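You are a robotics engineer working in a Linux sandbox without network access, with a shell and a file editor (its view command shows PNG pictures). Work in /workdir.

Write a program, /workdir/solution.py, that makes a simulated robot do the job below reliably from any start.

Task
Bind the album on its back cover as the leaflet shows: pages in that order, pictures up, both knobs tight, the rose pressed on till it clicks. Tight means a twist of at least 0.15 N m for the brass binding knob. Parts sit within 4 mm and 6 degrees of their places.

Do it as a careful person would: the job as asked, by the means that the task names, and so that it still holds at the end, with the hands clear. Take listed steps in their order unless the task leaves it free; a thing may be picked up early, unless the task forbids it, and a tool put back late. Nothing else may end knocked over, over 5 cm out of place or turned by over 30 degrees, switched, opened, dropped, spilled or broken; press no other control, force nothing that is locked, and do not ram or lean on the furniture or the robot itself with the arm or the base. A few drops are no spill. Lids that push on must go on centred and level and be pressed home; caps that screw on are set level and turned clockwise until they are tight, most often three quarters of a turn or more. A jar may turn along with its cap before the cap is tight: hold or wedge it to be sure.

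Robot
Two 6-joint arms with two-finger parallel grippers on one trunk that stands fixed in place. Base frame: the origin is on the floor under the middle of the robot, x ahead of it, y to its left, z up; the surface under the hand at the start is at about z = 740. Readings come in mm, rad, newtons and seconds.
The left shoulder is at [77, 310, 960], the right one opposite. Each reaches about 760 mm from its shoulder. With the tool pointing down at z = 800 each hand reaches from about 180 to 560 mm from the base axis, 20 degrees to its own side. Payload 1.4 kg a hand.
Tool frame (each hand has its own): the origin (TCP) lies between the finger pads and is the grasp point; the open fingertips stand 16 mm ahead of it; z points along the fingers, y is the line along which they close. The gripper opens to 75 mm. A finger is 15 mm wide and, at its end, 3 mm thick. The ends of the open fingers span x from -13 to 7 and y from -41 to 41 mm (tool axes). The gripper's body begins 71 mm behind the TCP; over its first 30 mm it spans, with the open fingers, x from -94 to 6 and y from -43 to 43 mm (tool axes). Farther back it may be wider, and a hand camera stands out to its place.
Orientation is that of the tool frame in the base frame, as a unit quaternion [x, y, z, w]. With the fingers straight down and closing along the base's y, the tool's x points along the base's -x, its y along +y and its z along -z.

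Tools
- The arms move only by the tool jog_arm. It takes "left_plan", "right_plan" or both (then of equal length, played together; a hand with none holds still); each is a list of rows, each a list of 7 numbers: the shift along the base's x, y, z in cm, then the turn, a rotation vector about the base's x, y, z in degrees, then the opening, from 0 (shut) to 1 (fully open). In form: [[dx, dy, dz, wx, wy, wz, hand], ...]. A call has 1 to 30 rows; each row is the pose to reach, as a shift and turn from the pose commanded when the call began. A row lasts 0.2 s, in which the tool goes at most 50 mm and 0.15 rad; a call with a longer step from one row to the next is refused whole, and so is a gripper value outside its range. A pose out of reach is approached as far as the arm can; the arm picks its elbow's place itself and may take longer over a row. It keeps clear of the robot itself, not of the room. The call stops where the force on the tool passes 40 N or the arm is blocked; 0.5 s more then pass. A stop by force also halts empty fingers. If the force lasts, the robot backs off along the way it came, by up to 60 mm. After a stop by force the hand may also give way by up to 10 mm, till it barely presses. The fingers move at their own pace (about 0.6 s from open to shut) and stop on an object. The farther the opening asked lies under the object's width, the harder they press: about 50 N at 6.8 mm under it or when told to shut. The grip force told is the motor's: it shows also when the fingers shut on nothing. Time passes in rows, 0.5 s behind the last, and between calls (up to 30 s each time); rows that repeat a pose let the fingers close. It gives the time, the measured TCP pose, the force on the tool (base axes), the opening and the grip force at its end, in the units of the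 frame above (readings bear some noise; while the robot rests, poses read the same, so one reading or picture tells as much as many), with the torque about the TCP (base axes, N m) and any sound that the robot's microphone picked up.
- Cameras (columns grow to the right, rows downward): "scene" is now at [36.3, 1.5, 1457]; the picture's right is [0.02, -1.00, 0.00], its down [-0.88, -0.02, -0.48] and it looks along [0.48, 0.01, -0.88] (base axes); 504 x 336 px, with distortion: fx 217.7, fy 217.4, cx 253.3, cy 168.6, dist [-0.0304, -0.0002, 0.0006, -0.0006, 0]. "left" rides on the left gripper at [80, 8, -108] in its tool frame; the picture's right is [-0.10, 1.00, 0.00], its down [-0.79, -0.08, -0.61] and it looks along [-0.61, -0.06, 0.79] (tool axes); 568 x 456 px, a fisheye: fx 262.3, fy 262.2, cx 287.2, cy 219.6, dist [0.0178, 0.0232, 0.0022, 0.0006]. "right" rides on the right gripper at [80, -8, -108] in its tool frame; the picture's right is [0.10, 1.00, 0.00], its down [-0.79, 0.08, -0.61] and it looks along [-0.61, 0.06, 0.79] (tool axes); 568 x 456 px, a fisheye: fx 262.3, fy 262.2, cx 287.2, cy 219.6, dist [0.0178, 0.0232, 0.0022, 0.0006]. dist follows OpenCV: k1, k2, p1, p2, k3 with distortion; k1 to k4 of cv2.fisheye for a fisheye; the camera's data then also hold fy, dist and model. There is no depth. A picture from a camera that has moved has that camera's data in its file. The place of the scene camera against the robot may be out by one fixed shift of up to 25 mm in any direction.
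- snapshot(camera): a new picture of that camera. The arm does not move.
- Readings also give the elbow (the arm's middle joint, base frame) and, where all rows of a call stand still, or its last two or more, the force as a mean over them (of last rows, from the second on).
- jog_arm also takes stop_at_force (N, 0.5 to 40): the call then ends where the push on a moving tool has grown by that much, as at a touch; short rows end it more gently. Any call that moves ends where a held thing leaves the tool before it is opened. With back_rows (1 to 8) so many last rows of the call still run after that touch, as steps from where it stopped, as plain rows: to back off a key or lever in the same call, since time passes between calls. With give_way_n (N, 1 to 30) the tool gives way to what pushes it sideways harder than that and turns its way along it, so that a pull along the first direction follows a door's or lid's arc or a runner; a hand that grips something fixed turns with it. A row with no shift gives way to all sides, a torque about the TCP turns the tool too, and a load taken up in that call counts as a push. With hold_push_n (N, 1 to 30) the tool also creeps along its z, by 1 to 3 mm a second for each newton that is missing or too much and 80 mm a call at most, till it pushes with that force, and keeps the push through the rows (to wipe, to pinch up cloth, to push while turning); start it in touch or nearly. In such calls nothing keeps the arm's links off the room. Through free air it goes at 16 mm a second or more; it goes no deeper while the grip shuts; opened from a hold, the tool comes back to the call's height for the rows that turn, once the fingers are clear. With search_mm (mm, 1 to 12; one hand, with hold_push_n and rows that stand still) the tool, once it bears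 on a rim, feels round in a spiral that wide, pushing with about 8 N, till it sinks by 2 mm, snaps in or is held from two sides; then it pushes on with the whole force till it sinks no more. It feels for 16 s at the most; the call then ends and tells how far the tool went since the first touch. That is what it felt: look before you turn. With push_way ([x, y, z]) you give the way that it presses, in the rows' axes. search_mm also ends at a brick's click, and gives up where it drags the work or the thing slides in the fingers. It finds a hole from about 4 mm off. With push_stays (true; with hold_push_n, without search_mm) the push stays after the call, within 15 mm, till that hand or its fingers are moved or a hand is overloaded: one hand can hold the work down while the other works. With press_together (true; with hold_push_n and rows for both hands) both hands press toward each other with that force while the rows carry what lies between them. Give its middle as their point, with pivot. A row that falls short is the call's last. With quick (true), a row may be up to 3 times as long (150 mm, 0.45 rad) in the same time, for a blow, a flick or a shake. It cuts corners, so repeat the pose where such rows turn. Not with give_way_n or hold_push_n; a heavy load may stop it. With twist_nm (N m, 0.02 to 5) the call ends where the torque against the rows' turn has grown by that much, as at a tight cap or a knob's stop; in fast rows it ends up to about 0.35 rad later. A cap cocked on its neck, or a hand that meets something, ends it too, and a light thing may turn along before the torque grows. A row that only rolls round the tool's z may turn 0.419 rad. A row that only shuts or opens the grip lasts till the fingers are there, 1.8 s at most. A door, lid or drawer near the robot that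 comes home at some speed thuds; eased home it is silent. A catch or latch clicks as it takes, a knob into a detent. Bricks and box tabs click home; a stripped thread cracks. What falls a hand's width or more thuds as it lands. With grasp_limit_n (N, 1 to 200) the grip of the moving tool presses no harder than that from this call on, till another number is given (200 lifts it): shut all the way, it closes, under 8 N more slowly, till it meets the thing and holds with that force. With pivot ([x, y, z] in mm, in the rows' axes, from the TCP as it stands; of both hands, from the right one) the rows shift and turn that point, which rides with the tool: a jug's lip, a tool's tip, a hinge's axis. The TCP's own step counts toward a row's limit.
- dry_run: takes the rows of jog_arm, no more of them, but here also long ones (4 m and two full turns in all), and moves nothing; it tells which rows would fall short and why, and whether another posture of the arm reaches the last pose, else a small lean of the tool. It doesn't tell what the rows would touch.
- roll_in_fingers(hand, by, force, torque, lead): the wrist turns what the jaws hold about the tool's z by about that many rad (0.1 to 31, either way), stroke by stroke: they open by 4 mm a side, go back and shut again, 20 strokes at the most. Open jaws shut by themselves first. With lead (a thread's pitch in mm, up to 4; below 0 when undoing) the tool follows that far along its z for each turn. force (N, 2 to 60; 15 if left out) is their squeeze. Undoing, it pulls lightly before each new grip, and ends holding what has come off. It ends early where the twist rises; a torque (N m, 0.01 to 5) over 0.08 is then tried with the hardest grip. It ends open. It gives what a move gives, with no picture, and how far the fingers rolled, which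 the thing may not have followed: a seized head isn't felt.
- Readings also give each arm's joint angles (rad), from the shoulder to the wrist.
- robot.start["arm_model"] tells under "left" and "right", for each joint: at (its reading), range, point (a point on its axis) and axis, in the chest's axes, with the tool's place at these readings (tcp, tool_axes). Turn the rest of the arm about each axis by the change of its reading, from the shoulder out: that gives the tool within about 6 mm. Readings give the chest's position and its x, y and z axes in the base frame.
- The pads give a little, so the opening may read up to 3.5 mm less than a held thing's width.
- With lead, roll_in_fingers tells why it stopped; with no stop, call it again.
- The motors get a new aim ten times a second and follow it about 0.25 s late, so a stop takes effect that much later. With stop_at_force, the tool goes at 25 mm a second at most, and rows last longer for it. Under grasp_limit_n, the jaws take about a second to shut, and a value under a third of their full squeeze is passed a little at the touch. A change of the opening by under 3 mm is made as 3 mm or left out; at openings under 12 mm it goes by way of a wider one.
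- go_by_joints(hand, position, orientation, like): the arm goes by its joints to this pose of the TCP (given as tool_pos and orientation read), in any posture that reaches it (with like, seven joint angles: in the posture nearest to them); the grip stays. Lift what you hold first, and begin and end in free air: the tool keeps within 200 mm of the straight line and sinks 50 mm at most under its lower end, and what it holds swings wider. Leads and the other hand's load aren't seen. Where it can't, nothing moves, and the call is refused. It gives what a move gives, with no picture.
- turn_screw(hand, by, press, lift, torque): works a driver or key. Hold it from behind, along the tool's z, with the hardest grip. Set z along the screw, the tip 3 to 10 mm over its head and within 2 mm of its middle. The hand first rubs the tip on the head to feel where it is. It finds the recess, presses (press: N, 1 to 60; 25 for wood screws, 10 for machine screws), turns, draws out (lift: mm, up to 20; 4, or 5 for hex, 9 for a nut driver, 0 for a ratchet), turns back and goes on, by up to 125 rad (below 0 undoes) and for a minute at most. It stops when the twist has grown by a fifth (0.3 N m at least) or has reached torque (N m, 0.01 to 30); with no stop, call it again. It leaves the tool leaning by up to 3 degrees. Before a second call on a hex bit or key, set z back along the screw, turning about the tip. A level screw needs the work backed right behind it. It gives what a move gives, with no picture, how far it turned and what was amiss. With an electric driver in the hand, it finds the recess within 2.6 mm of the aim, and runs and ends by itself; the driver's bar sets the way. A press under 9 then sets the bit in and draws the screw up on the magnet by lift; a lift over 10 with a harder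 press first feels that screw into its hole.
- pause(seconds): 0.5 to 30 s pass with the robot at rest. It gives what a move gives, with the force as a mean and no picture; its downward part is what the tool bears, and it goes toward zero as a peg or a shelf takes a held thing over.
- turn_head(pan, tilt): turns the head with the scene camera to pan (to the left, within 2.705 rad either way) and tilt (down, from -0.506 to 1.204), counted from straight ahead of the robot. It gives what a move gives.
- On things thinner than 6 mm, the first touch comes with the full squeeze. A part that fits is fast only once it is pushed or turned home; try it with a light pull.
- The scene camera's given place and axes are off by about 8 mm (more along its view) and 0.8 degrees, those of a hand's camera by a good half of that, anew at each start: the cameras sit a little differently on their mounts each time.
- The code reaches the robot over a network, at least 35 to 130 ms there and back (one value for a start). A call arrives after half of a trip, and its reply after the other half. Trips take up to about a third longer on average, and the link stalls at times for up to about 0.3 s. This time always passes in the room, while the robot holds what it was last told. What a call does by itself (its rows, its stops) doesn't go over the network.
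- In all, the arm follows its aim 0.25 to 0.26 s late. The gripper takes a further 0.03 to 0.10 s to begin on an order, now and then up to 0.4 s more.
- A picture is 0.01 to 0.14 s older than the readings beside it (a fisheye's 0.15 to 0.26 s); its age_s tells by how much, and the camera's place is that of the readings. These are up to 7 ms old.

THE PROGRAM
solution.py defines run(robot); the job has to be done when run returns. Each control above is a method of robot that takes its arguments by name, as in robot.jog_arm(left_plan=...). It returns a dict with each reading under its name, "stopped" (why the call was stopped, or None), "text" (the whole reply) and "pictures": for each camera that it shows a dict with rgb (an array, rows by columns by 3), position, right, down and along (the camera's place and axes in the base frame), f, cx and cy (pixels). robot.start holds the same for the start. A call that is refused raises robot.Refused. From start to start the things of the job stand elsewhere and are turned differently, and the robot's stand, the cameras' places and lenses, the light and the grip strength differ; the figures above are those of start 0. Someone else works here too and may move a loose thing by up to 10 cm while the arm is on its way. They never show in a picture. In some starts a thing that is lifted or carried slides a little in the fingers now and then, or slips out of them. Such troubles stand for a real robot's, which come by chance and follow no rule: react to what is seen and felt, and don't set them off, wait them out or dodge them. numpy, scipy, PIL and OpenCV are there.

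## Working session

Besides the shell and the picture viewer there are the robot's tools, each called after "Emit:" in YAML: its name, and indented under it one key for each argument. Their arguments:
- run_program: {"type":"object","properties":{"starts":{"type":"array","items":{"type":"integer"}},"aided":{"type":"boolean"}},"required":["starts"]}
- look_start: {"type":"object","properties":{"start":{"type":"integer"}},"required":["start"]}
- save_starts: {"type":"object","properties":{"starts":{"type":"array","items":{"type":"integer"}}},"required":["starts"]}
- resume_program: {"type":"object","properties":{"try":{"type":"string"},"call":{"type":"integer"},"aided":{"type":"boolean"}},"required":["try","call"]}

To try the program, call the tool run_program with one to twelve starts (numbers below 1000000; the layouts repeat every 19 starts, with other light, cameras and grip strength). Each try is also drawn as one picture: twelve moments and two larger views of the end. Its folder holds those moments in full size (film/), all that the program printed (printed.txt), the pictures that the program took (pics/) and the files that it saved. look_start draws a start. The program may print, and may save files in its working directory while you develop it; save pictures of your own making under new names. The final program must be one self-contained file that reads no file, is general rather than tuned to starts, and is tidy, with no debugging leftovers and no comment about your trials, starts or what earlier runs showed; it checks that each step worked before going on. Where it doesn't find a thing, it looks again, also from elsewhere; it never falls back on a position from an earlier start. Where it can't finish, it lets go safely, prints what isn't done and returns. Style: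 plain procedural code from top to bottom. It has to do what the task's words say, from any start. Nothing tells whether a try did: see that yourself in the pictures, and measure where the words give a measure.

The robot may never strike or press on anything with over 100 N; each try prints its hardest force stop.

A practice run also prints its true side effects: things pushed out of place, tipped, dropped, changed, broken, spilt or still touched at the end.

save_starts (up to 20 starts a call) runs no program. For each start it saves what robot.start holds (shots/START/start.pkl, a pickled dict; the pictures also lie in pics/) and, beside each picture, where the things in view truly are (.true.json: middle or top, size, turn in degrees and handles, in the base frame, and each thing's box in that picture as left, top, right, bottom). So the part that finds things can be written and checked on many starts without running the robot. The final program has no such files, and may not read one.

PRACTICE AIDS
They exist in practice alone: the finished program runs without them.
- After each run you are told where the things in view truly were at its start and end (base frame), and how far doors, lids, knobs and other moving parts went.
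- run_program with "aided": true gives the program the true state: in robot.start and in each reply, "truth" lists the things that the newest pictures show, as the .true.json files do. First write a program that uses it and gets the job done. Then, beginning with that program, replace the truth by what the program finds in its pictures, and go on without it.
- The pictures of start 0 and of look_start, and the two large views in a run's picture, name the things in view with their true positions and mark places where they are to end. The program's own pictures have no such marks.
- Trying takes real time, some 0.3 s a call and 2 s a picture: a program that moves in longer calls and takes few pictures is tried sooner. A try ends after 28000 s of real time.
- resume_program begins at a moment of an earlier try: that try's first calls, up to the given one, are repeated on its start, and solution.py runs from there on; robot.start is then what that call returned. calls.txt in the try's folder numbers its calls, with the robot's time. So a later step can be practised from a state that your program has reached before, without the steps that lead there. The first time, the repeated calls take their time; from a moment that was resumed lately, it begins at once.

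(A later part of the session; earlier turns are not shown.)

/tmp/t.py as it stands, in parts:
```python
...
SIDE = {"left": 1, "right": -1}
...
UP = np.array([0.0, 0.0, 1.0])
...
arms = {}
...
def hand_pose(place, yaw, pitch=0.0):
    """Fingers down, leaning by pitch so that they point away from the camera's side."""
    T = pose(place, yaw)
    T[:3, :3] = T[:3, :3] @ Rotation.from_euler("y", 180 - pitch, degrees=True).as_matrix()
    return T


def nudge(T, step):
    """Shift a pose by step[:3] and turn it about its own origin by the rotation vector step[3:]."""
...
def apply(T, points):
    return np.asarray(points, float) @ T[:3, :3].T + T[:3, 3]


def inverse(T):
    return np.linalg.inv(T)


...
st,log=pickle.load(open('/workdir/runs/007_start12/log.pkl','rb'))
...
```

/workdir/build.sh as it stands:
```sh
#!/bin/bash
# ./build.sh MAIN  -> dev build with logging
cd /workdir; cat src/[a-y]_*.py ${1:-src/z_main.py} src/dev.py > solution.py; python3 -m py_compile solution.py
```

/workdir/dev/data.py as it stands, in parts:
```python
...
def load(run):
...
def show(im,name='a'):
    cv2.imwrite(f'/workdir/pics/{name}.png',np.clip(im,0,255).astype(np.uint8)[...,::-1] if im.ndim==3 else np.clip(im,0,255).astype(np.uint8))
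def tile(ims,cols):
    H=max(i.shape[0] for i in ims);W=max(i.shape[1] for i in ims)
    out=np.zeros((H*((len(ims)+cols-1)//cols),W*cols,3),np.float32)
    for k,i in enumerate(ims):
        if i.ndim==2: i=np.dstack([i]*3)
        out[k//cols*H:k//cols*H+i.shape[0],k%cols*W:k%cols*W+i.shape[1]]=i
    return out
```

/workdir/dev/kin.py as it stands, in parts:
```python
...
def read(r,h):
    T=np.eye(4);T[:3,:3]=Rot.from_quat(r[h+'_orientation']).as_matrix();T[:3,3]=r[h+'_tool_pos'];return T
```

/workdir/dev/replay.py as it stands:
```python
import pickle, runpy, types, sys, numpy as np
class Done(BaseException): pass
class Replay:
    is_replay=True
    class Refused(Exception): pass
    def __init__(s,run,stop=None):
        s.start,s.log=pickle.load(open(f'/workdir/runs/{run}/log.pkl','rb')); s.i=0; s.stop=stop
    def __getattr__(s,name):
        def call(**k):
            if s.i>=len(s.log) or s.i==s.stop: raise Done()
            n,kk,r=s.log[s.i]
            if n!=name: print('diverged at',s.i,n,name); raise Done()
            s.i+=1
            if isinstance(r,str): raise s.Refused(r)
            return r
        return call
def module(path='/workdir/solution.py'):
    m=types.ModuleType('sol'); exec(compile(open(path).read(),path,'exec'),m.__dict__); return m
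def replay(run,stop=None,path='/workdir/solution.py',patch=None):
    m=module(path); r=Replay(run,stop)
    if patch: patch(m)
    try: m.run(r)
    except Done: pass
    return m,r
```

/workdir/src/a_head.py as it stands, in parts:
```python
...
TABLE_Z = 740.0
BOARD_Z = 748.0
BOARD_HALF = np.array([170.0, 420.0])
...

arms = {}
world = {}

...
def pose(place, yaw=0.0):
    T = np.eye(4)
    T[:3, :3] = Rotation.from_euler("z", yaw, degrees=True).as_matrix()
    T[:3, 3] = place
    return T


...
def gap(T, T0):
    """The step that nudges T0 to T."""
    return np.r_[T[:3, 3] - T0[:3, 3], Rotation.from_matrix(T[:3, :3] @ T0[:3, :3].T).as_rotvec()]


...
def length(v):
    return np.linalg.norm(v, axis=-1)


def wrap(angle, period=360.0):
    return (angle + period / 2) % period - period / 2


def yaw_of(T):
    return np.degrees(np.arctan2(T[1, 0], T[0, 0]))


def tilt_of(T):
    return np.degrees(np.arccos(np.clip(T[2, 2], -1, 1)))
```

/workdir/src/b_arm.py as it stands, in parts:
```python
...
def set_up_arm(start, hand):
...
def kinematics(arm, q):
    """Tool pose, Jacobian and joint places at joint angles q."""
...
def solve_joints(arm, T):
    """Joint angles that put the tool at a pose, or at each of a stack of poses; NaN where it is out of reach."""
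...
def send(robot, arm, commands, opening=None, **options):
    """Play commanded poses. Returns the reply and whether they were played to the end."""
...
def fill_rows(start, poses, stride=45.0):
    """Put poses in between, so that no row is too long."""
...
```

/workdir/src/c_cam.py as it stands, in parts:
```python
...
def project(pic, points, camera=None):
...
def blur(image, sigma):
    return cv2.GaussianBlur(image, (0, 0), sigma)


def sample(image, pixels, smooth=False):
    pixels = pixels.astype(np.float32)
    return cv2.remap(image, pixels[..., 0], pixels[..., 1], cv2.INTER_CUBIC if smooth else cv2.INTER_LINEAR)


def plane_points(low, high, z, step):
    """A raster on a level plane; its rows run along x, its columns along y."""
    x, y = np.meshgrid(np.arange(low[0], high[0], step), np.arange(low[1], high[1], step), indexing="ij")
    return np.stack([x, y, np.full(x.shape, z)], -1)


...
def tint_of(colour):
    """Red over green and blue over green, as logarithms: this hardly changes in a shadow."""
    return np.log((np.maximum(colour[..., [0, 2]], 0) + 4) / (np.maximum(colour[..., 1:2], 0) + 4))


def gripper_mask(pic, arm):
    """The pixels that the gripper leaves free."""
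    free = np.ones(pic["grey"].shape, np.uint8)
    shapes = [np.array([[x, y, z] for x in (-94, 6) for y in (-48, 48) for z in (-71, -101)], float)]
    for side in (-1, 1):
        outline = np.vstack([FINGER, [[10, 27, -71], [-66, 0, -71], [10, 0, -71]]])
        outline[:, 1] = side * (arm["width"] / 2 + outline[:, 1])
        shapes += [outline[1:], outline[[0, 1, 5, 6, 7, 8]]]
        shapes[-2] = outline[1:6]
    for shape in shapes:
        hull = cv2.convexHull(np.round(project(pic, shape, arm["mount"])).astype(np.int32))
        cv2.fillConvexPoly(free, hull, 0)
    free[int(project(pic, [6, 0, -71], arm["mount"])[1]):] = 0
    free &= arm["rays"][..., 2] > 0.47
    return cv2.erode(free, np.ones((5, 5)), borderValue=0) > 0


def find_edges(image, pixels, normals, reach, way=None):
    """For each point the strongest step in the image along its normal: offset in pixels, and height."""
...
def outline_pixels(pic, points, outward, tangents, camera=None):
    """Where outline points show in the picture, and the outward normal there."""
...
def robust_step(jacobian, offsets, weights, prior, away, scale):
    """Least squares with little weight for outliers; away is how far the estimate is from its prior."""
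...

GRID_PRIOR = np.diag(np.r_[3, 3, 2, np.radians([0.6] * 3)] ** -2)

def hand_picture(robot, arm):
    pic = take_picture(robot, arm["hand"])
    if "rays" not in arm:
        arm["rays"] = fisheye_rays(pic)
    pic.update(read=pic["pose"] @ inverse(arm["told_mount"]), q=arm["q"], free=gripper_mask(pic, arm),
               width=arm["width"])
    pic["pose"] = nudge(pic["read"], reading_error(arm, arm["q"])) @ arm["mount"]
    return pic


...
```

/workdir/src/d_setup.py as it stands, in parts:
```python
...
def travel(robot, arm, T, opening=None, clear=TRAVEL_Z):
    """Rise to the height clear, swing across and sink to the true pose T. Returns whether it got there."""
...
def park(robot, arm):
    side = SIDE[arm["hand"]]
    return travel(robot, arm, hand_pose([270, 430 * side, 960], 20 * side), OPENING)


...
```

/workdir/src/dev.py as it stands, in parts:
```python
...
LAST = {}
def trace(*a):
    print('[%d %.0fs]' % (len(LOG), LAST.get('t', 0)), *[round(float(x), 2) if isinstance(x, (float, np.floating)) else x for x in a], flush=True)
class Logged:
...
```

View /workdir/pics/a.png

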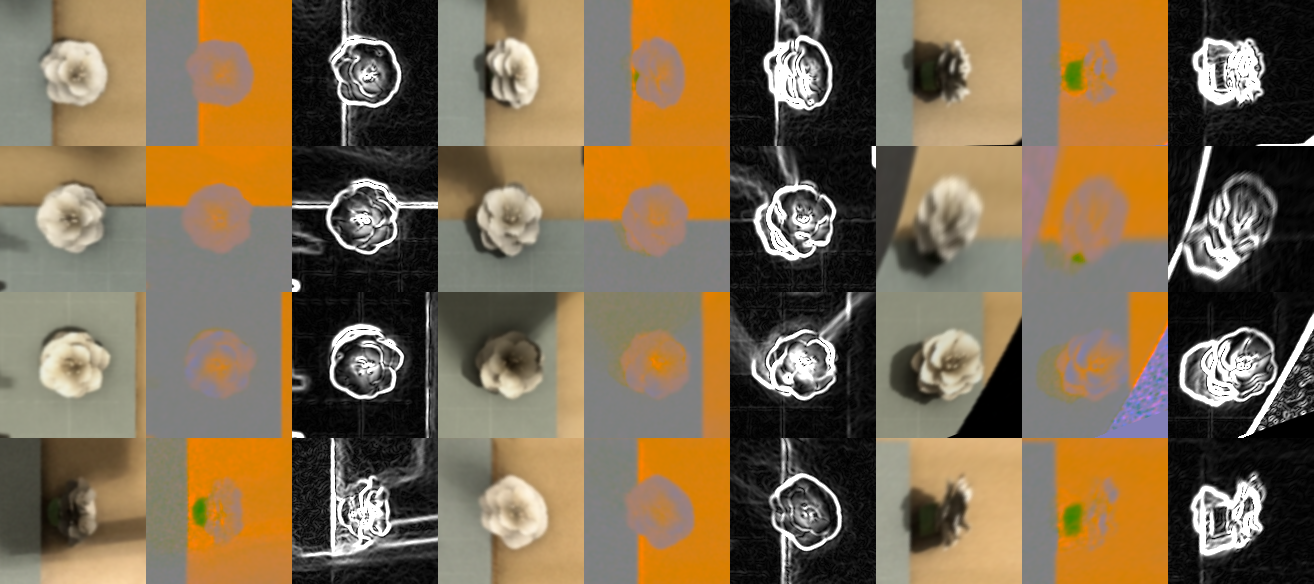

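```bash
cd /workdir && python3 - <<'E'
s=open('src/c_cam.py').read()
s=s.replace('''    pic.update(read=pic["pose"] @ inverse(arm["told_mount"]), q=arm["q"], free=gripper_mask(pic, arm),
               width=arm["width"])
''','''    pic.update(read=pic["pose"] @ inverse(arm["told_mount"]), q=arm["q"], free=gripper_mask(pic, arm))
    pic["read"][:3, 3] = arm["read"][:3, 3]
''')
s=s.replace('''        shapes += [outline[1:], outline[[0, 1, 5, 6, 7, 8]]]
        shapes[-2] = outline[1:6]
''','''        shapes += [outline[1:6], outline[[0, 1, 5, 6, 7, 8]]]
''')
open('src/c_cam.py','w').write(s)
E
cat > dev/main_settle.py <<'E'
def run(robot):
    for hand in SIDE: set_up_arm(robot.start, hand)
    for hand in SIDE: park(robot, arms[hand])
    rng = np.random.default_rng(0)
    tip = np.array([0, 0, 16.])
    V = {
      'rock,drop': [(1, 10), (1, 10), (.4, 10), (0, 10), (0, 5), (0, 0)],
      'together': [(1, 10), (1, 10), (.6, 6), (.25, 2.5), (0, 0)],
      'fast': [(1, 10), (1, 10), (1, 10), (0, 0)],
      'fastbig': [(2, 16), (2, 16), (2, 16), (1, 8), (0, 0)],
      'neg': [(-1, 10), (-1, 10), (-1, 10), (0, 0)],
      'over': [(1, 10), (1, 10), (1, 10), (-.25, -2.5), (0, 0)],
      'dith': [(1, 8), (-.9, 3), (.8, 5), (-.7, -2), (.6, 2), (-.52, -2), (.45, 1.5), (-.38, -1.5), (.32, 1), (-.26, -1), (.2, .5), (-.15, -.5), (.1, 0), (0, 0)],
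    }
    for hand, place, yaw, pitch in (('left', (430, 130, 800), -20, 0), ('right', (500, -30, 800), 30, 20)):
        arm = arms[hand]
        T = hand_pose(place, yaw, pitch)
        travel(robot, arm, nudge(T, [0, 0, 20]), 20, 840)
        out = np.array([np.cos(np.radians(yaw)), np.sin(np.radians(yaw)), 0])
        w = 0.045 * out + 0.035 * np.cross(UP, out) + 0.0 * UP
        rock = np.r_[np.cross(w, T[:3, 3] - apply(T, tip)), w]
        print(np.linalg.solve(kinematics(arm, solve_joints(arm, T))[1], np.c_[rock, [0, 0, 10, 0, 0, 0]]).T * 1000)
        A = np.array([out, np.cross(UP, out), UP])
        for name, rows in V.items():
            L = []; D = []
            for k in range(7):
                G = nudge(T, rng.uniform(-1, 1, 3))
                send(robot, arm, fill_rows(arm['command'], [nudge(G, rock * s + [0, 0, h, 0, 0, 0]) for s, h in rows]))
                a = apply(arm['read'], tip)
                L.append(A @ (a - apply(G, tip)))
                send(robot, arm, [nudge(G, [0, 0, -3]), nudge(G, [0, 0, -6])])
                D.append(A @ (apply(arm['read'], tip) - a))
            print('%-10s' % name, 'lag', np.mean(L, 0), np.std(L, 0), 'descent', np.mean(D, 0), np.std(D, 0))
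        park(robot, arm)
E
./build.sh dev/main_settle.py
```

```text
(no output)
```

Emit:
run_program:
  starts: [1]
  aided: true

```text
start 1: the program ran to its end; ended at 306 s after 202 calls; force stops 0; side effects: none; picture: runs/009_start1/film.png
truly, at the start (base frame, mm): red album page middle [495.0, -220.0, 753.0], turned -90.0 degrees; wooden spacer ring middle [309.0, 101.0, 752.0], turned 68.0 degrees; wooden spacer ring middle [306.0, -131.0, 752.0], turned -163.0 degrees; teal album page middle [345.0, 220.0, 753.0], turned -90.0 degrees; wooden spacer ring middle [396.0, 326.0, 752.0], turned -126.0 degrees; wooden spacer ring middle [360.0, -95.0, 752.0], turned -135.0 degrees; yellow album page middle [495.0, 220.0, 753.0], turned -90.0 degrees; wooden spacer ring middle [366.0, -39.0, 752.0], turned -108.0 degrees; wooden spacer ring middle [549.0, -44.0, 752.0], turned 86.0 degrees; purple front cover middle [338.0, -273.0, 757.0], turned 76.0 degrees; brass binding knob middle [490.0, 402.0, 754.0], turned -25.0 degrees; brass binding knob middle [539.0, 96.0, 754.0], turned 110.0 degrees; white cover rose middle [508.0, -393.0, 758.0], turned 85.0 degrees; album project board middle [405.0, 0.0, 746.0], turned -90.0 degrees; back cover middle [450.0, 0.0, 772.0], turned -90.0 degrees; album leaflet middle [706.0, -49.0, 873.0], turned -88.0 degrees
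truly, at the end (base frame, mm): red album page middle [495.0, -220.0, 753.0], turned -90.0 degrees; wooden spacer ring middle [309.0, 101.0, 752.0], turned 68.0 degrees; wooden spacer ring middle [306.0, -131.0, 752.0], turned -163.0 degrees; teal album page middle [345.0, 220.0, 753.0], turned -90.0 degrees; wooden spacer ring middle [396.0, 326.0, 752.0], turned -126.0 degrees; wooden spacer ring middle [360.0, -95.0, 752.0], turned -135.0 degrees; yellow album page middle [495.0, 220.0, 753.0], turned -90.0 degrees; wooden spacer ring middle [366.0, -39.0, 752.0], turned -108.0 degrees; wooden spacer ring middle [549.0, -44.0, 752.0], turned 86.0 degrees; purple front cover middle [338.0, -273.0, 757.0], turned 76.0 degrees; brass binding knob middle [490.0, 402.0, 754.0], turned -25.0 degrees; brass binding knob middle [539.0, 96.0, 754.0], turned 110.0 degrees; white cover rose middle [508.0, -393.0, 758.0], turned 85.0 degrees
[[ 17.09  40.81 -68.71  66.13  42.29  17.09]
 [  0.   -15.89 -13.48  29.36   0.     0.  ]]
rock,drop  lag [ 0.55 -0.74  1.37] [0.5  0.48 0.43] descent [ 0.73  0.15 -3.6 ] [0.48 0.3  0.55]
together   lag [-0.57 -0.59 -1.87] [0.34 0.41 0.42] descent [ 0.83  0.36 -3.26] [0.71 0.31 0.77]
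fast       lag [-1.32 -1.47 -3.2 ] [0.83 0.75 0.64] descent [ 0.92  0.43 -3.07] [0.62 0.6  0.57]
fastbig    lag [-0.12 -0.71 -1.73] [0.31 0.29 0.73] descent [ 0.28  0.44 -3.43] [0.29 0.32 0.57]
neg        lag [0.28 1.18 2.23] [0.56 0.37 0.62] descent [ 0.64 -0.13 -5.13] [0.33 0.56 0.59]
over       lag [-2.74 -1.07 -3.06] [0.78 0.6  0.82] descent [ 2.84  0.02 -1.33] [0.5  0.38 0.65]
dith       lag [-0.21  0.15  0.4 ] [0.69 0.46 0.69] descent [ 1.75 -0.25 -2.47] [0.55 0.4  0.79]
[[-17.1   37.09 -76.58  73.24 -49.02  -0.36]
 [  0.   -13.87 -15.27  29.14  -0.     0.  ]]
rock,drop  lag [ 0.15 -0.54 -0.59] [1.12 0.45 1.62] descent [ 0.82  0.14 -2.43] [0.77 0.2  0.98]
together   lag [-1.64 -0.66 -3.3 ] [0.43 0.53 0.64] descent [ 1.1   0.18 -2.87] [0.74 0.45 0.71]
fast       lag [-2.02 -1.1  -3.96] [0.92 0.32 1.49] descent [ 1.59  0.35 -2.39] [0.93 0.65 1.04]
fastbig    lag [-0.88 -1.47 -3.48] [0.6  0.53 0.86] descent [ 1.    0.57 -2.67] [0.92 0.45 0.72]
neg        lag [0.78 1.07 3.86] [0.82 0.77 0.37] descent [-0.29 -0.27 -6.03] [0.56 0.64 0.96]
over       lag [-2.63 -1.85 -4.95] [0.34 0.58 1.47] descent [ 2.43  0.7  -0.67] [0.59 0.59 1.03]
dith       lag [-0.21  0.02 -0.28] [0.68 0.79 0.42] descent [ 1.58  0.17 -2.1 ] [0.97 1.03 1.16]
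[202 306s] cpu 0.43
```

```bash
cd /workdir
cat > src/e_parts.py <<'E'
# ---------------------------------------------------------------- the parts and where they stand

def box_distance(points, half):
    """Level distance from a rectangle about the origin; negative inside."""
    d = np.abs(points[..., :2]) - half
    return length(np.maximum(d, 0)) + np.minimum(d.max(-1), 0)


def off_board(points):
    return box_distance(np.asarray(points)[..., :2] - world["board"], BOARD_HALF)


def is_page(kind):
    return "half" in PARTS[kind]


def blocks_of(thing):
    """Rounded upright boxes that enclose a thing: pose, half sizes, corner radius, height."""
    part, T = PARTS[thing["kind"]], thing["pose"]
    if is_page(thing["kind"]):
        return [(T, part["half"], 0, part["slab"]), (T @ pose([*PLAQUE_AT, 0]), PLAQUE_HALF, 0, part["height"])]
    return [(T, np.zeros(2), part["radius"], part["height"])]


def album_blocks():
    blocks = [(pose([*world["jig"], BOARD_Z]), JIG_HALF, 0, COVER_SLAB)]
    blocks += [(world["album"] @ pose([*hole, 0]), np.zeros(2), POST_RADIUS + 1, POST_TOP) for hole in HOLES]
    return blocks + [block for thing in world["placed"] for block in blocks_of(thing)]


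def clearance(points, blocks, margin=0.0):
    """How far each point stays from the nearest block, when the blocks are widened by margin."""
    least = np.full(points.shape[:-1], 100.0)
    for T, half, radius, height in blocks:
        local = apply(inverse(T), points)
        least = np.minimum(least, np.maximum(box_distance(local, half) - radius - margin, local[..., 2] - height))
    return least


def hide_blocks(pic, blocks):
    """The free pixels of a picture that these blocks don't cover."""
    free = pic["free"].astype(np.uint8)
    ways = np.exp(1j * np.linspace(0, 2 * np.pi, 24, endpoint=False))
    ways = np.stack([ways.real, ways.imag], 1)
    for T, half, radius, height in blocks:
        rim = ways / np.abs(ways).max(1, keepdims=True) * half + ways * radius
        pixels = project(pic, apply(T, [[*p, z] for p in rim for z in (0, height)]))
        cv2.fillConvexPoly(free, cv2.convexHull(np.round(pixels).astype(np.int32)), 0)
    return free > 0


def rest_pose(kind, place):
    """How a round part lies with its middle over place: on the board, on the table, or leaning on the board's edge."""
    radius, middle = PARTS[kind]["radius"], PARTS[kind]["height"] / 2
    over = off_board(place)
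    if not 0 < over < radius:
        return pose([*place, BOARD_Z if over <= 0 else TABLE_Z])
    away = np.r_[[off_board(place + 0.01 * d) - over for d in np.eye(2)], 0]
    away /= length(away)
    leans = np.radians(np.arange(10, 60))
    step = radius * np.sin(leans) + (over - middle * np.sin(leans)) * np.tan(leans)
    lean = leans[np.abs(step - BOARD_Z + TABLE_Z).argmin()]
    foot = np.r_[place, TABLE_Z + radius * np.sin(lean)] - away * middle * np.sin(lean)
    return nudge(pose(foot), np.r_[0, 0, 0, lean * np.cross(UP, away)])


def middle_of(thing):
    return apply(thing["pose"], UP * PARTS[thing["kind"]]["height"] / 2)


# ---------------------------------------------------------------- finding parts in a view from above

def top_view(pics, low, high):
    """The pictures laid flat and blended, with the board as neutral grey. "sight" is low where the view is slanted."""
    points = plane_points(low, high, BOARD_Z + 8, 1.0)
    colour, weights, sight = 0, 1e-12, 0
    for pic in pics:
        pixels = project(pic, points)
        ways = pic["pose"][:3, 3] - points
        steep = ways[..., 2] / length(ways) * (sample(hide_blocks(pic, album_blocks()).astype(np.float32), pixels) > 0.99)
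        weight = np.where(steep > 0.5, (steep * 200 / length(ways)) ** 8, 0)
        balance = np.exp(-np.array([pic["tint"][0], 0, pic["tint"][1]]))
        colour = colour + sample(pic["colour"], pixels) * balance * weight[..., None]
        weights, sight = weights + weight, np.maximum(sight, steep)
    colour = (colour / weights[..., None]).astype(np.float32)
    return dict(points=points, colour=colour, tint=tint_of(blur(colour, 0.8)), sight=sight, seen=sight > 0.5)


def ring_mean(image, inner, outer, sector=None):
    """Around each pixel the mean over a ring, or over one sixth of it."""
    x, y = np.mgrid[-int(outer):int(outer) + 1, -int(outer):int(outer) + 1]
    kernel = (np.hypot(x, y) >= inner) & (np.hypot(x, y) <= outer)
    if sector is not None:
        kernel &= np.arctan2(y, x) % (2 * np.pi) // (np.pi / 3) == sector
    return cv2.filter2D(image.astype(np.float32), -1, (kernel / kernel.sum()).astype(np.float32))


def within(tint, low, high):
    return np.all((tint > low) & (tint < high), -1)


def find_page(view, kind):
    """The best match of a rectangle of the page's colour with the plaque left out, and its score."""
    part = PARTS[kind]
    like = length(view["tint"] - part["tint"]) < 0.45 * length(np.array(part["tint"]))
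    evidence = cv2.blur((np.where(like, 1.0, -1.0) * view["seen"]).astype(np.float32), (3, 3))[::3, ::3]
    evidence = cv2.copyMakeBorder(evidence, 38, 38, 38, 38, cv2.BORDER_CONSTANT, value=0)
    raster = plane_points([-114, -114], [115, 115], 0, 3.0)
    best = -1, None
    for yaw in range(0, 360, 4) if (like & view["seen"]).sum() > 4000 else ():
        local = apply(pose([0, 0, 0], -yaw), raster)
        outside, on_plaque = box_distance(local, part["half"]), box_distance(local[..., :2] - PLAQUE_AT, PLAQUE_HALF) < 0
        template = np.where(on_plaque | (outside > 0), -1.0, 1.0) * (outside < 12)
        score = cv2.matchTemplate(evidence, (template / np.abs(template).sum()).astype(np.float32), cv2.TM_CCORR)
        i, j = np.unravel_index(score.argmax(), score.shape)
        if score[i, j] > best[0]:
            best = score[i, j], pose([*view["points"][3 * i, 3 * j, :2], BOARD_Z], yaw)
    return best


def round_part_scores(view):
    """For each round part a map of how well it fits at each place; above 0.5 counts as found."""
    tint, seen = view["tint"], view["seen"]
    light = np.log(view["colour"][..., 0] + 10)
    wood = within(tint, [0.15, -0.55], [0.5, -0.12])
    brass = within(tint, [0.05, -3.0], [0.8, -0.65])
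    white = within(tint, [0.05, -0.3], [0.2, 0.08])
    ground = wood | within(tint, [-0.12, -0.2], [0.05, 0.12])
    texture = np.hypot(*np.gradient(blur(light, 0.8))) > 0.018
    hole = ring_mean(light, 0, 2)
    ring = np.min([np.minimum(ring_mean(wood, 5, 7.5, k), (ring_mean(light, 5, 7.5, k) - hole) / 0.5) for k in range(6)], 0)
    knob = ring_mean(brass, 0, 11) - 0.7 * ring_mean(brass & seen, 17, 22)
    rose = np.minimum(1.3 * ring_mean(white & texture, 0, 13), ring_mean(ground | ~seen, 25, 31) * 1.5 - 0.5)
    return {kind: score * (ring_mean(seen, 0, 9) > 0.99) for kind, score in (("ring", ring), ("knob", knob), ("rose", rose))}


def parts_left(kind):
    return PARTS[kind]["count"] - sum(thing["kind"] == kind for thing in world["placed"])


def notice_parts(pics, middle, reach):
    """Bring the list of loose parts up to date with these pictures, around middle."""
    view = top_view(pics, middle - reach, middle + reach)

    def keep(kind, found):
        for old in [thing for thing in world["loose"] if thing["kind"] == kind]:
            world["loose"].remove(old)
            index = np.round(middle_of(old)[:2] - middle + reach).astype(int)
            patch = view["sight"][max(0, index[0] - 12):max(0, index[0] + 12), max(0, index[1] - 12):max(0, index[1] + 12)]
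            in_view = patch.shape == (24, 24) and patch.min() > 0.72 and not is_page(kind)
            if not in_view and all(length(middle_of(old) - middle_of(new)) > 18 for new in found):
                found.append(old)
        world["loose"] += found[:parts_left(kind)]

    for kind in filter(is_page, PARTS):
        score, T = find_page(view, kind) if parts_left(kind) else (0, None)
        trace("page", kind, score, level=2)
        keep(kind, [dict(kind=kind, pose=T)] if score > 0.45 else [])
    pages = [blocks_of(thing)[0] for thing in world["loose"] if is_page(thing["kind"])]
    open_ground = clearance(view["points"] * [1, 1, 0], pages) > 3
    for kind, score in round_part_scores(view).items():
        score, found = score * open_ground, []
        while score.max() > 0.5 and len(found) < parts_left(kind):
            peak = view["points"][np.unravel_index(score.argmax(), score.shape)]
            near = length(view["points"] - peak) < 1.7 * PARTS[kind]["radius"]
            place = view["points"][near & (score > 0.85 * score.max())].mean(0)[:2]
            found.append(dict(kind=kind, pose=rest_pose(kind, place), score=score.max()))
            score[near] = 0
        trace(kind, [round(float(f["score"]), 2) for f in found], "rest", score.max(), level=2)
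        keep(kind, found)


# ---------------------------------------------------------------- measuring a pose from outlines

def box_outline(eye, middle, half, low, high, share=0.9):
    """The outline of an upright box as seen from eye: rows of point, outward direction and tangent."""
    rows = []
    for axis in (0, 1):
        for sign in (-1, 1):
            out, along = sign * np.eye(3)[axis], np.eye(3)[1 - axis]
            z = low if (eye[axis] - middle[axis]) * sign > half[axis] else high
            rows += [[np.r_[middle, z] + out * half[axis] + along * s, out, along]
                     for s in np.linspace(-share, share, int(half[1 - axis] / 3.5)) * half[1 - axis]]
    return np.array(rows)


def round_outline(eye, middle, radius, low, high, count):
    angles = np.linspace(0, 2 * np.pi, count, endpoint=False)
    out = np.stack([np.cos(angles), np.sin(angles), np.zeros(count)], 1)
    points = np.r_[middle, 0] + radius * out
    points[:, 2] = np.where(np.sum(out * (eye - points), 1) > 0, low, high)
    return np.stack([points, out, np.cross(UP, out)], 1)


def post_outline(eye, middle, low):
    side = np.cross(UP, eye - np.r_[middle, 0])
    side /= length(side)
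    rows = [[np.r_[middle, z] + s * side * np.interp(z, [POST_TOP - 8, POST_TOP], [POST_RADIUS, TIP_RADIUS]), s * side, UP]
            for s in (-1, 1) for z in np.linspace(low + 2, POST_TOP - 1, 12)]
    tip = round_outline(eye, middle, TIP_RADIUS, -1, POST_TOP, 16)
    return np.concatenate([rows, tip[tip[:, 0, 2] > 0]])


def outline_of(kind, eye):
    part, origin = PARTS[kind], np.zeros(2)
    if is_page(kind):
        rows = [box_outline(eye, origin, part["half"], 0, part["slab"]),
                box_outline(eye, PLAQUE_AT, PLAQUE_HALF, part["slab"], part["plaque"])]
        rows += [round_outline(eye, hole, part["hole"], part["slab"], part["slab"], 12) for hole in HOLES]
    elif kind == "ring":
        rows = [round_outline(eye, origin, part["radius"], 0, part["height"], 32),
                round_outline(eye, origin, part["hole"], part["height"], part["height"], 20)]
    else:
        rows = [round_outline(eye, origin, part["radius"], *part["rim"], 48)]
    return np.concatenate(rows)


def visible_outline(pic, T, kind):
    """Points, pixels and normals of the outline that a part at T would show. The album counts as a kind too."""
    eye = apply(inverse(T), pic["pose"][:3, 3])
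    if kind == "album":
        edge = box_outline(eye, np.zeros(2), COVER_HALF, 0, COVER_SLAB, 0.55)
        bare = hide_blocks(pic, [block for thing in world["placed"] for block in blocks_of(thing)])
        rows = [edge[sample(bare.astype(np.float32), project(pic, apply(T, edge[None, :, 0])))[0] > 0.99]]
        top = max([thing["pose"][2, 3] + 8 - BOARD_Z for thing in world["placed"]] + [COVER_SLAB + 8])
        rows = np.concatenate(rows + [post_outline(eye, hole, min(top, POST_TOP - 7)) for hole in HOLES])
    else:
        rows = outline_of(kind, eye)
    points = apply(T, rows[:, 0])
    pixels, normals = outline_pixels(pic, points, rows[:, 1] @ T[:3, :3].T, rows[:, 2] @ T[:3, :3].T)
    seen = sample(pic["free"].astype(np.float32), pixels[None])[0] > 0.99
    return points[seen], pixels[seen], normals[seen]


def outline_contrast(pics, T, kind):
    steps = [0.0] * 10
    for pic in pics:
        _, pixels, normals = visible_outline(pic, T, kind)
        if len(pixels):
            inner, outer = sample(pic["edges"], np.array([pixels - 1.2 * normals, pixels + 1.2 * normals]))
            steps += list(np.minimum(length(outer - inner), 2.5))
    return np.mean(steps)


def fit_pose(pics, T, kind, doubt, reaches):
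    """Move a pose onto the edges in the pictures. doubt is how far it may be off, in mm and degrees.

    Returns the pose and the share of its outline that lies on an edge.
    """
    first, prior = T, np.diag(np.r_[doubt[:3], np.radians(doubt[3:])] ** -2.0)
    for reach in reaches:
        rows = [np.zeros((0, 8))]
        for pic in pics:
            points, pixels, normals = visible_outline(pic, T, kind)
            if len(points):
                offsets, heights = find_edges(pic["edges"], pixels, normals, reach)
                slope = np.stack([np.sum((project(pic, points + d) - pixels) * normals, 1) for d in np.eye(3) / 100], 1) * 100
                rows.append(np.c_[slope, np.cross(points - T[:3, 3], slope), offsets, heights])
        rows = np.vstack(rows)
        if len(rows) < 12:
            return first, 0.0
        weights = np.clip((rows[:, 7] - 0.25) / 0.6, 0, 1)
        T = nudge(T, robust_step(rows[:, :6], rows[:, 6], weights, prior, gap(T, first), max(0.7, reach / 4)))
    return T, np.mean((np.abs(rows[:, 6]) < 1.1) & (rows[:, 7] > 0.3))


def measure_rose(pics, thing):
    """The rose's pose from the middle and the shape of its white patch in several pictures."""
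    middle, views = middle_of(thing), []
    for pic in pics:
        way = middle - pic["pose"][:3, 3]
        across = np.linalg.svd(way[None])[2][1:]
        raster = plane_points([-34, -34], [34.1, 34.1], 0, 0.5)[..., :2]
        pixels = project(pic, middle + raster @ across)
        white = within(tint_of(sample(blur(pic["colour"], 0.8), pixels)) - pic["tint"], [0.05, -0.35], [0.2, 0.1])
        white = cv2.morphologyEx(white.astype(np.uint8), cv2.MORPH_OPEN, np.ones((4, 4)))
        white = cv2.morphologyEx(white, cv2.MORPH_CLOSE, cv2.getStructuringElement(cv2.MORPH_ELLIPSE, (13, 13)))
        labels = cv2.connectedComponents(white)[1]
        counts = np.bincount(labels[(length(raster) < 18) & (white > 0)], minlength=1)
        if counts.max() > 600:
            patch = np.zeros_like(white)
            cv2.fillConvexPoly(patch, cv2.convexHull(cv2.findNonZero(np.uint8(labels == counts.argmax()))), 1)
            spots = raster[patch > 0]
            views.append((pic["pose"][:3, 3], middle + spots.mean(0) @ across, across, np.cov(spots.T)))
    if len(views) < 2:
        return thing["pose"], 0.0
    flat = [np.eye(3) - np.outer(spot - eye, spot - eye) / length(spot - eye) ** 2 for eye, spot, _, _ in views]
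    middle = np.linalg.solve(sum(flat), sum(f @ view[0] for f, view in zip(flat, views)))

    def misfit(turn):
        axis = Rotation.from_rotvec(turn).apply(UP)
        shape = (BLOSSOM[0] ** 2 * np.eye(3) + (BLOSSOM[1] ** 2 - BLOSSOM[0] ** 2) * np.outer(axis, axis)) / 4
        return np.mean([np.abs(across @ shape @ across.T - spread).sum() for _, _, across, spread in views])

    turn = min((np.radians(lean) * np.array([np.cos(a), np.sin(a), 0])
                for lean in (0, 30, 45, 60) for a in np.radians(np.arange(0, 360, 10))), key=misfit)
    trace("rose", middle, np.degrees(turn), misfit(turn), misfit(np.zeros(3)), [np.sqrt(np.linalg.eigvalsh(v[3])) * 2 for v in views], level=2)
    T = nudge(pose(middle), np.r_[0, 0, 0, turn]) @ pose(-UP * BLOSSOM_Z)
    if not turn.any():
        T[2, 3] = BOARD_Z if off_board(middle) < 0 else TABLE_Z
    return T, float(misfit(turn) < 40)


def measure_loose(pics, thing, reach):
    """Measure a part that lies within reach of where it is thought to be. Returns whether it is there."""
    kind, T = thing["kind"], thing["pose"]
    if is_page(kind):
        T, share = fit_pose(pics, T, kind, [5, 5, 5, 5, 5, 5], (2 * reach, reach, 3, 2, 2))
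    elif kind == "rose":
        T, share = measure_rose(pics, thing)
    else:
        places = plane_points([-reach] * 2, [reach + 0.1] * 2, 0, 1.0)[..., :2].reshape(-1, 2) + middle_of(thing)[:2]
        T = max((rest_pose(kind, place) for place in places), key=lambda T: outline_contrast(pics, T, kind))
        T, share = fit_pose(pics, T, kind, [1, 1, 0.02, 0.02, 0.02, 0.02], (2, 2, 2))
    trace("measured", kind, T[:3, 3], yaw_of(T), tilt_of(T), share, level=2)
    if share > 0.55:
        thing["pose"] = T
    return share > 0.55
E
python3 - <<'E'
s=open('/workdir/src/a_head.py').read()
s=s.replace('''arms = {}
''','''JIG_HALF = np.array([68.0, 91.0])
COVER_HALF = np.array([57.5, 80.0])
COVER_SLAB = 4.0
HOLES = np.array([[32.0, 63.0], [-32.0, 63.0]])
POST_RADIUS, TIP_RADIUS, POST_TOP = 3.0, 2.3, 49.0
PLAQUE_AT = np.array([0.0, -25.0])
PLAQUE_HALF = np.array([30.0, 25.0])
BLOSSOM, BLOSSOM_Z = (16.5, 8.0), 14.0
# A part's pose has its origin in the middle of its underside. tint is its colour against the board's.
PAGE = dict(count=1, half=np.array([54.0, 76.0]), slab=3.0, plaque=11.0, height=11.0, hole=4.0)
PARTS = {
    "red page": dict(PAGE, tint=(0.8, -0.07)),
    "teal page": dict(PAGE, tint=(-0.58, 0.0)),
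    "yellow page": dict(PAGE, tint=(0.25, -0.9)),
    "front cover": dict(count=1, half=COVER_HALF, slab=4.0, plaque=12.0, height=18.0, hole=3.5, tint=(0.29, 0.42)),
    "ring": dict(count=6, radius=9.0, height=8.0, hole=3.5),
    "knob": dict(count=2, radius=12.5, height=12.0, rim=(0.5, 11.0)),
    "rose": dict(count=1, radius=16.5, height=20.0, rim=(12.0, 15.0)),
}

arms = {}
''').replace("world = {}","world = dict(loose=[], placed=[])")
open('/workdir/src/a_head.py','w').write(s)
s=open('/workdir/src/c_cam.py').read()
s=s.replace('''    pic["read"][:3, 3] = arm["read"][:3, 3]
''','''    pic["read"][:3, 3] = arm["read"][:3, 3]
    pic["edges"] = blur(np.sqrt(pic["colour"] + 2), 0.6) @ EDGE_CHANNELS
''').replace('''GRID_PRIOR = ''','''# Lightness at half weight and two colour differences, so that a part's edge outweighs its shadow's.
EDGE_CHANNELS = np.array([[1 / 6, 1, 0], [1 / 6, -1, -1], [1 / 6, 0, 1]], np.float32)
GRID_PRIOR = ''')
open('/workdir/src/c_cam.py','w').write(s)
s=open('/workdir/src/dev.py').read()
s=s.replace('''def trace(*a):
''','''VERBOSE = 1
def trace(*a, level=1):
    if level > VERBOSE: return
''')
open('/workdir/src/dev.py','w').write(s)
E
./build.sh dev/main_settle.py; cd dev; cat >> data.py <<'E'
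def setup(m,run):
    pics,w,th=load(run)
    m.world.update(jig=w['jig'],board=w['board'],album=m.pose([*w['jig'],748]),loose=[],placed=[])
    for p in pics: p['edges']=m.blur(np.sqrt(p['colour']+2),0.6)@m.EDGE_CHANNELS
    return pics,th
KEY={'red page':'red','teal page':'teal','yellow page':'yellow','front cover':'purple','ring':'ring','knob':'knob','rose':'rose'}
def true_of(m,th,t):
    return min([x for x in th if KEY[t['kind']] in x['name'] and 'shirt' not in x['name'] and 'glove' not in x['name']],key=lambda x:m.length(x['centre']-m.middle_of(t)))
E
cat > t18.py <<'E'
from data import *
import time
m=module(); m.VERBOSE=2
for run in ['007_start5','007_start0','007_start12','007_start18']:
    pics,th=setup(m,run)
    t0=time.time()
    m.notice_parts([p for p in pics if p['pose'][2,3]>960],m.world['jig'],np.array([280,560]))
    print(run,time.time()-t0,len(m.world['loose']))
    for t in m.world['loose']:
        x=true_of(m,th,t); print('  ',t['kind'],(m.middle_of(t)-x['centre']).round(1),round(m.wrap(m.yaw_of(t['pose'])-x['yaw']-90)) if m.is_page(t['kind']) else '',end=';')
    print()
E
python3 t18.py
```

```text
[0 0s] page red page 0.81
[0 0s] page teal page 0.74
[0 0s] page yellow page 0.79
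[0 0s] page front cover 0.9
[0 0s] ring [1.0, 1.0, 1.0, 1.0, 1.0, 1.0] rest 0.82
[0 0s] knob [1.0, 0.94] rest 0.25
[0 0s] rose [0.97] rest 0.9
007_start5 2.328763961791992 13
   red page [-3.   1.   0.5] 1;   teal page [-1.   0.   0.5] 4;   yellow page [-4.   0.   0.5] 4;   front cover [-1.  0.  0.] 1;   ring [0.5 0.  0. ] ;   ring [0.5 0.5 0. ] ;   ring [ 0.1 -0.   0. ] ;   ring [-0.5  0.   0. ] ;   ring [-0.4  0.4  0. ] ;   ring [0.2 0.  0. ] ;   knob [-1.3 -0.3  0. ] ;   knob [-3.3 -1.   0.4] ;   rose [ 0.1 -1.2  1.9] ;
[0 0s] page red page 0.83
[0 0s] page teal page 0.74
[0 0s] page yellow page 0.75
[0 0s] page front cover 0.89
[0 0s] ring [1.0, 1.0, 1.0, 1.0, 1.0, 1.0] rest 0.36
[0 0s] knob [1.0, 1.0] rest 0.3
[0 0s] rose [0.96] rest 0.81
007_start0 2.2425570487976074 13
   red page [-1.   1.   0.5] 0;   teal page [-1.   0.   0.5] -4;   yellow page [-5.  -1.   0.5] -1;   front cover [1. 1. 0.] -2;   ring [0.7 0.1 0. ] ;   ring [0.1 0.2 0. ] ;   ring [0. 0. 0.] ;   ring [-0.2  0.2  0. ] ;   ring [-0.6 -0.1  0. ] ;   ring [-0.5  0.3  0. ] ;   knob [-0.5  0.3  0. ] ;   knob [-0.6  0.5  0. ] ;   rose [4.  0.3 0. ] ;
[0 0s] page red page 0.76
[0 0s] page teal page 0.74
[0 0s] page yellow page 0.78
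[0 0s] page front cover 0.9
[0 0s] ring [1.0, 1.0, 1.0, 1.0, 1.0, 1.0] rest 0.37
[0 0s] knob [1.0, 0.79] rest 0.25
[0 0s] rose [1.0] rest 0.72
007_start12 2.0251541137695312 13
   red page [-4.  -1.   0.5] 4;   teal page [-1.   0.   0.5] 4;   yellow page [-4.   0.   0.5] 4;   front cover [-1.  1.  0.] -1;   ring [0.7 0.1 0. ] ;   ring [-0.2  0.1  0. ] ;   ring [-0.1  0.4  0. ] ;   ring [0.4 0.4 0. ] ;   ring [-0.4  0.4  0. ] ;   ring [0. 0. 0.] ;   knob [-0.1  0.2  0. ] ;   knob [-5.3 -0.3  1.7] ;   rose [-0.5 -0.1  0. ] ;
[0 0s] page red page 0.78
[0 0s] page teal page 0.74
[0 0s] page yellow page 0.77
[0 0s] page front cover 0.88
[0 0s] ring [1.0, 1.0, 1.0, 1.0, 1.0, 1.0] rest 0.37
[0 0s] knob [1.0, 1.0] rest 0.22
[0 0s] rose [0.96] rest 0.87
007_start18 2.2297332286834717 13
   red page [-3.  -1.   0.5] 0;   teal page [-1.   0.   0.5] -4;   yellow page [-4.   0.   0.5] 4;   front cover [-2.  0.  0.] -2;   ring [0.  0.5 0. ] ;   ring [0.1 0.1 0. ] ;   ring [-0.6  0.1  0. ] ;   ring [-0.5  0.   0. ] ;   ring [-0.6  0.1  0. ] ;   ring [-0.6  0.4  0. ] ;   knob [-1.4  0.3  0. ] ;   knob [-1.5  0.5  0. ] ;   rose [-1.8 -2.  -2. ] ;
```

```bash
cd /workdir/dev && cat > t19.py <<'E'
from data import *
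m=module()
ims=[]
for run in ['007_start5','007_start0','007_start18']:
    pics,th=setup(m,run)
    v=m.top_view([p for p in pics if p['pose'][2,3]>960],m.world['jig']-[280,560],m.world['jig']+[280,560])
    s=m.round_part_scores(v); im=v['colour'].copy()*0.8
    for k,c in (('ring',(0,0,255)),('knob',(0,255,0)),('rose',(255,0,0))):
        im[cv2.dilate(s[k].astype(np.float32),np.ones((4,4)))>0.45]=c
    ims.append(im[::-1,::-1])
show(tile(ims,1))
E
python3 t19.py
```

```text
(no output)
```

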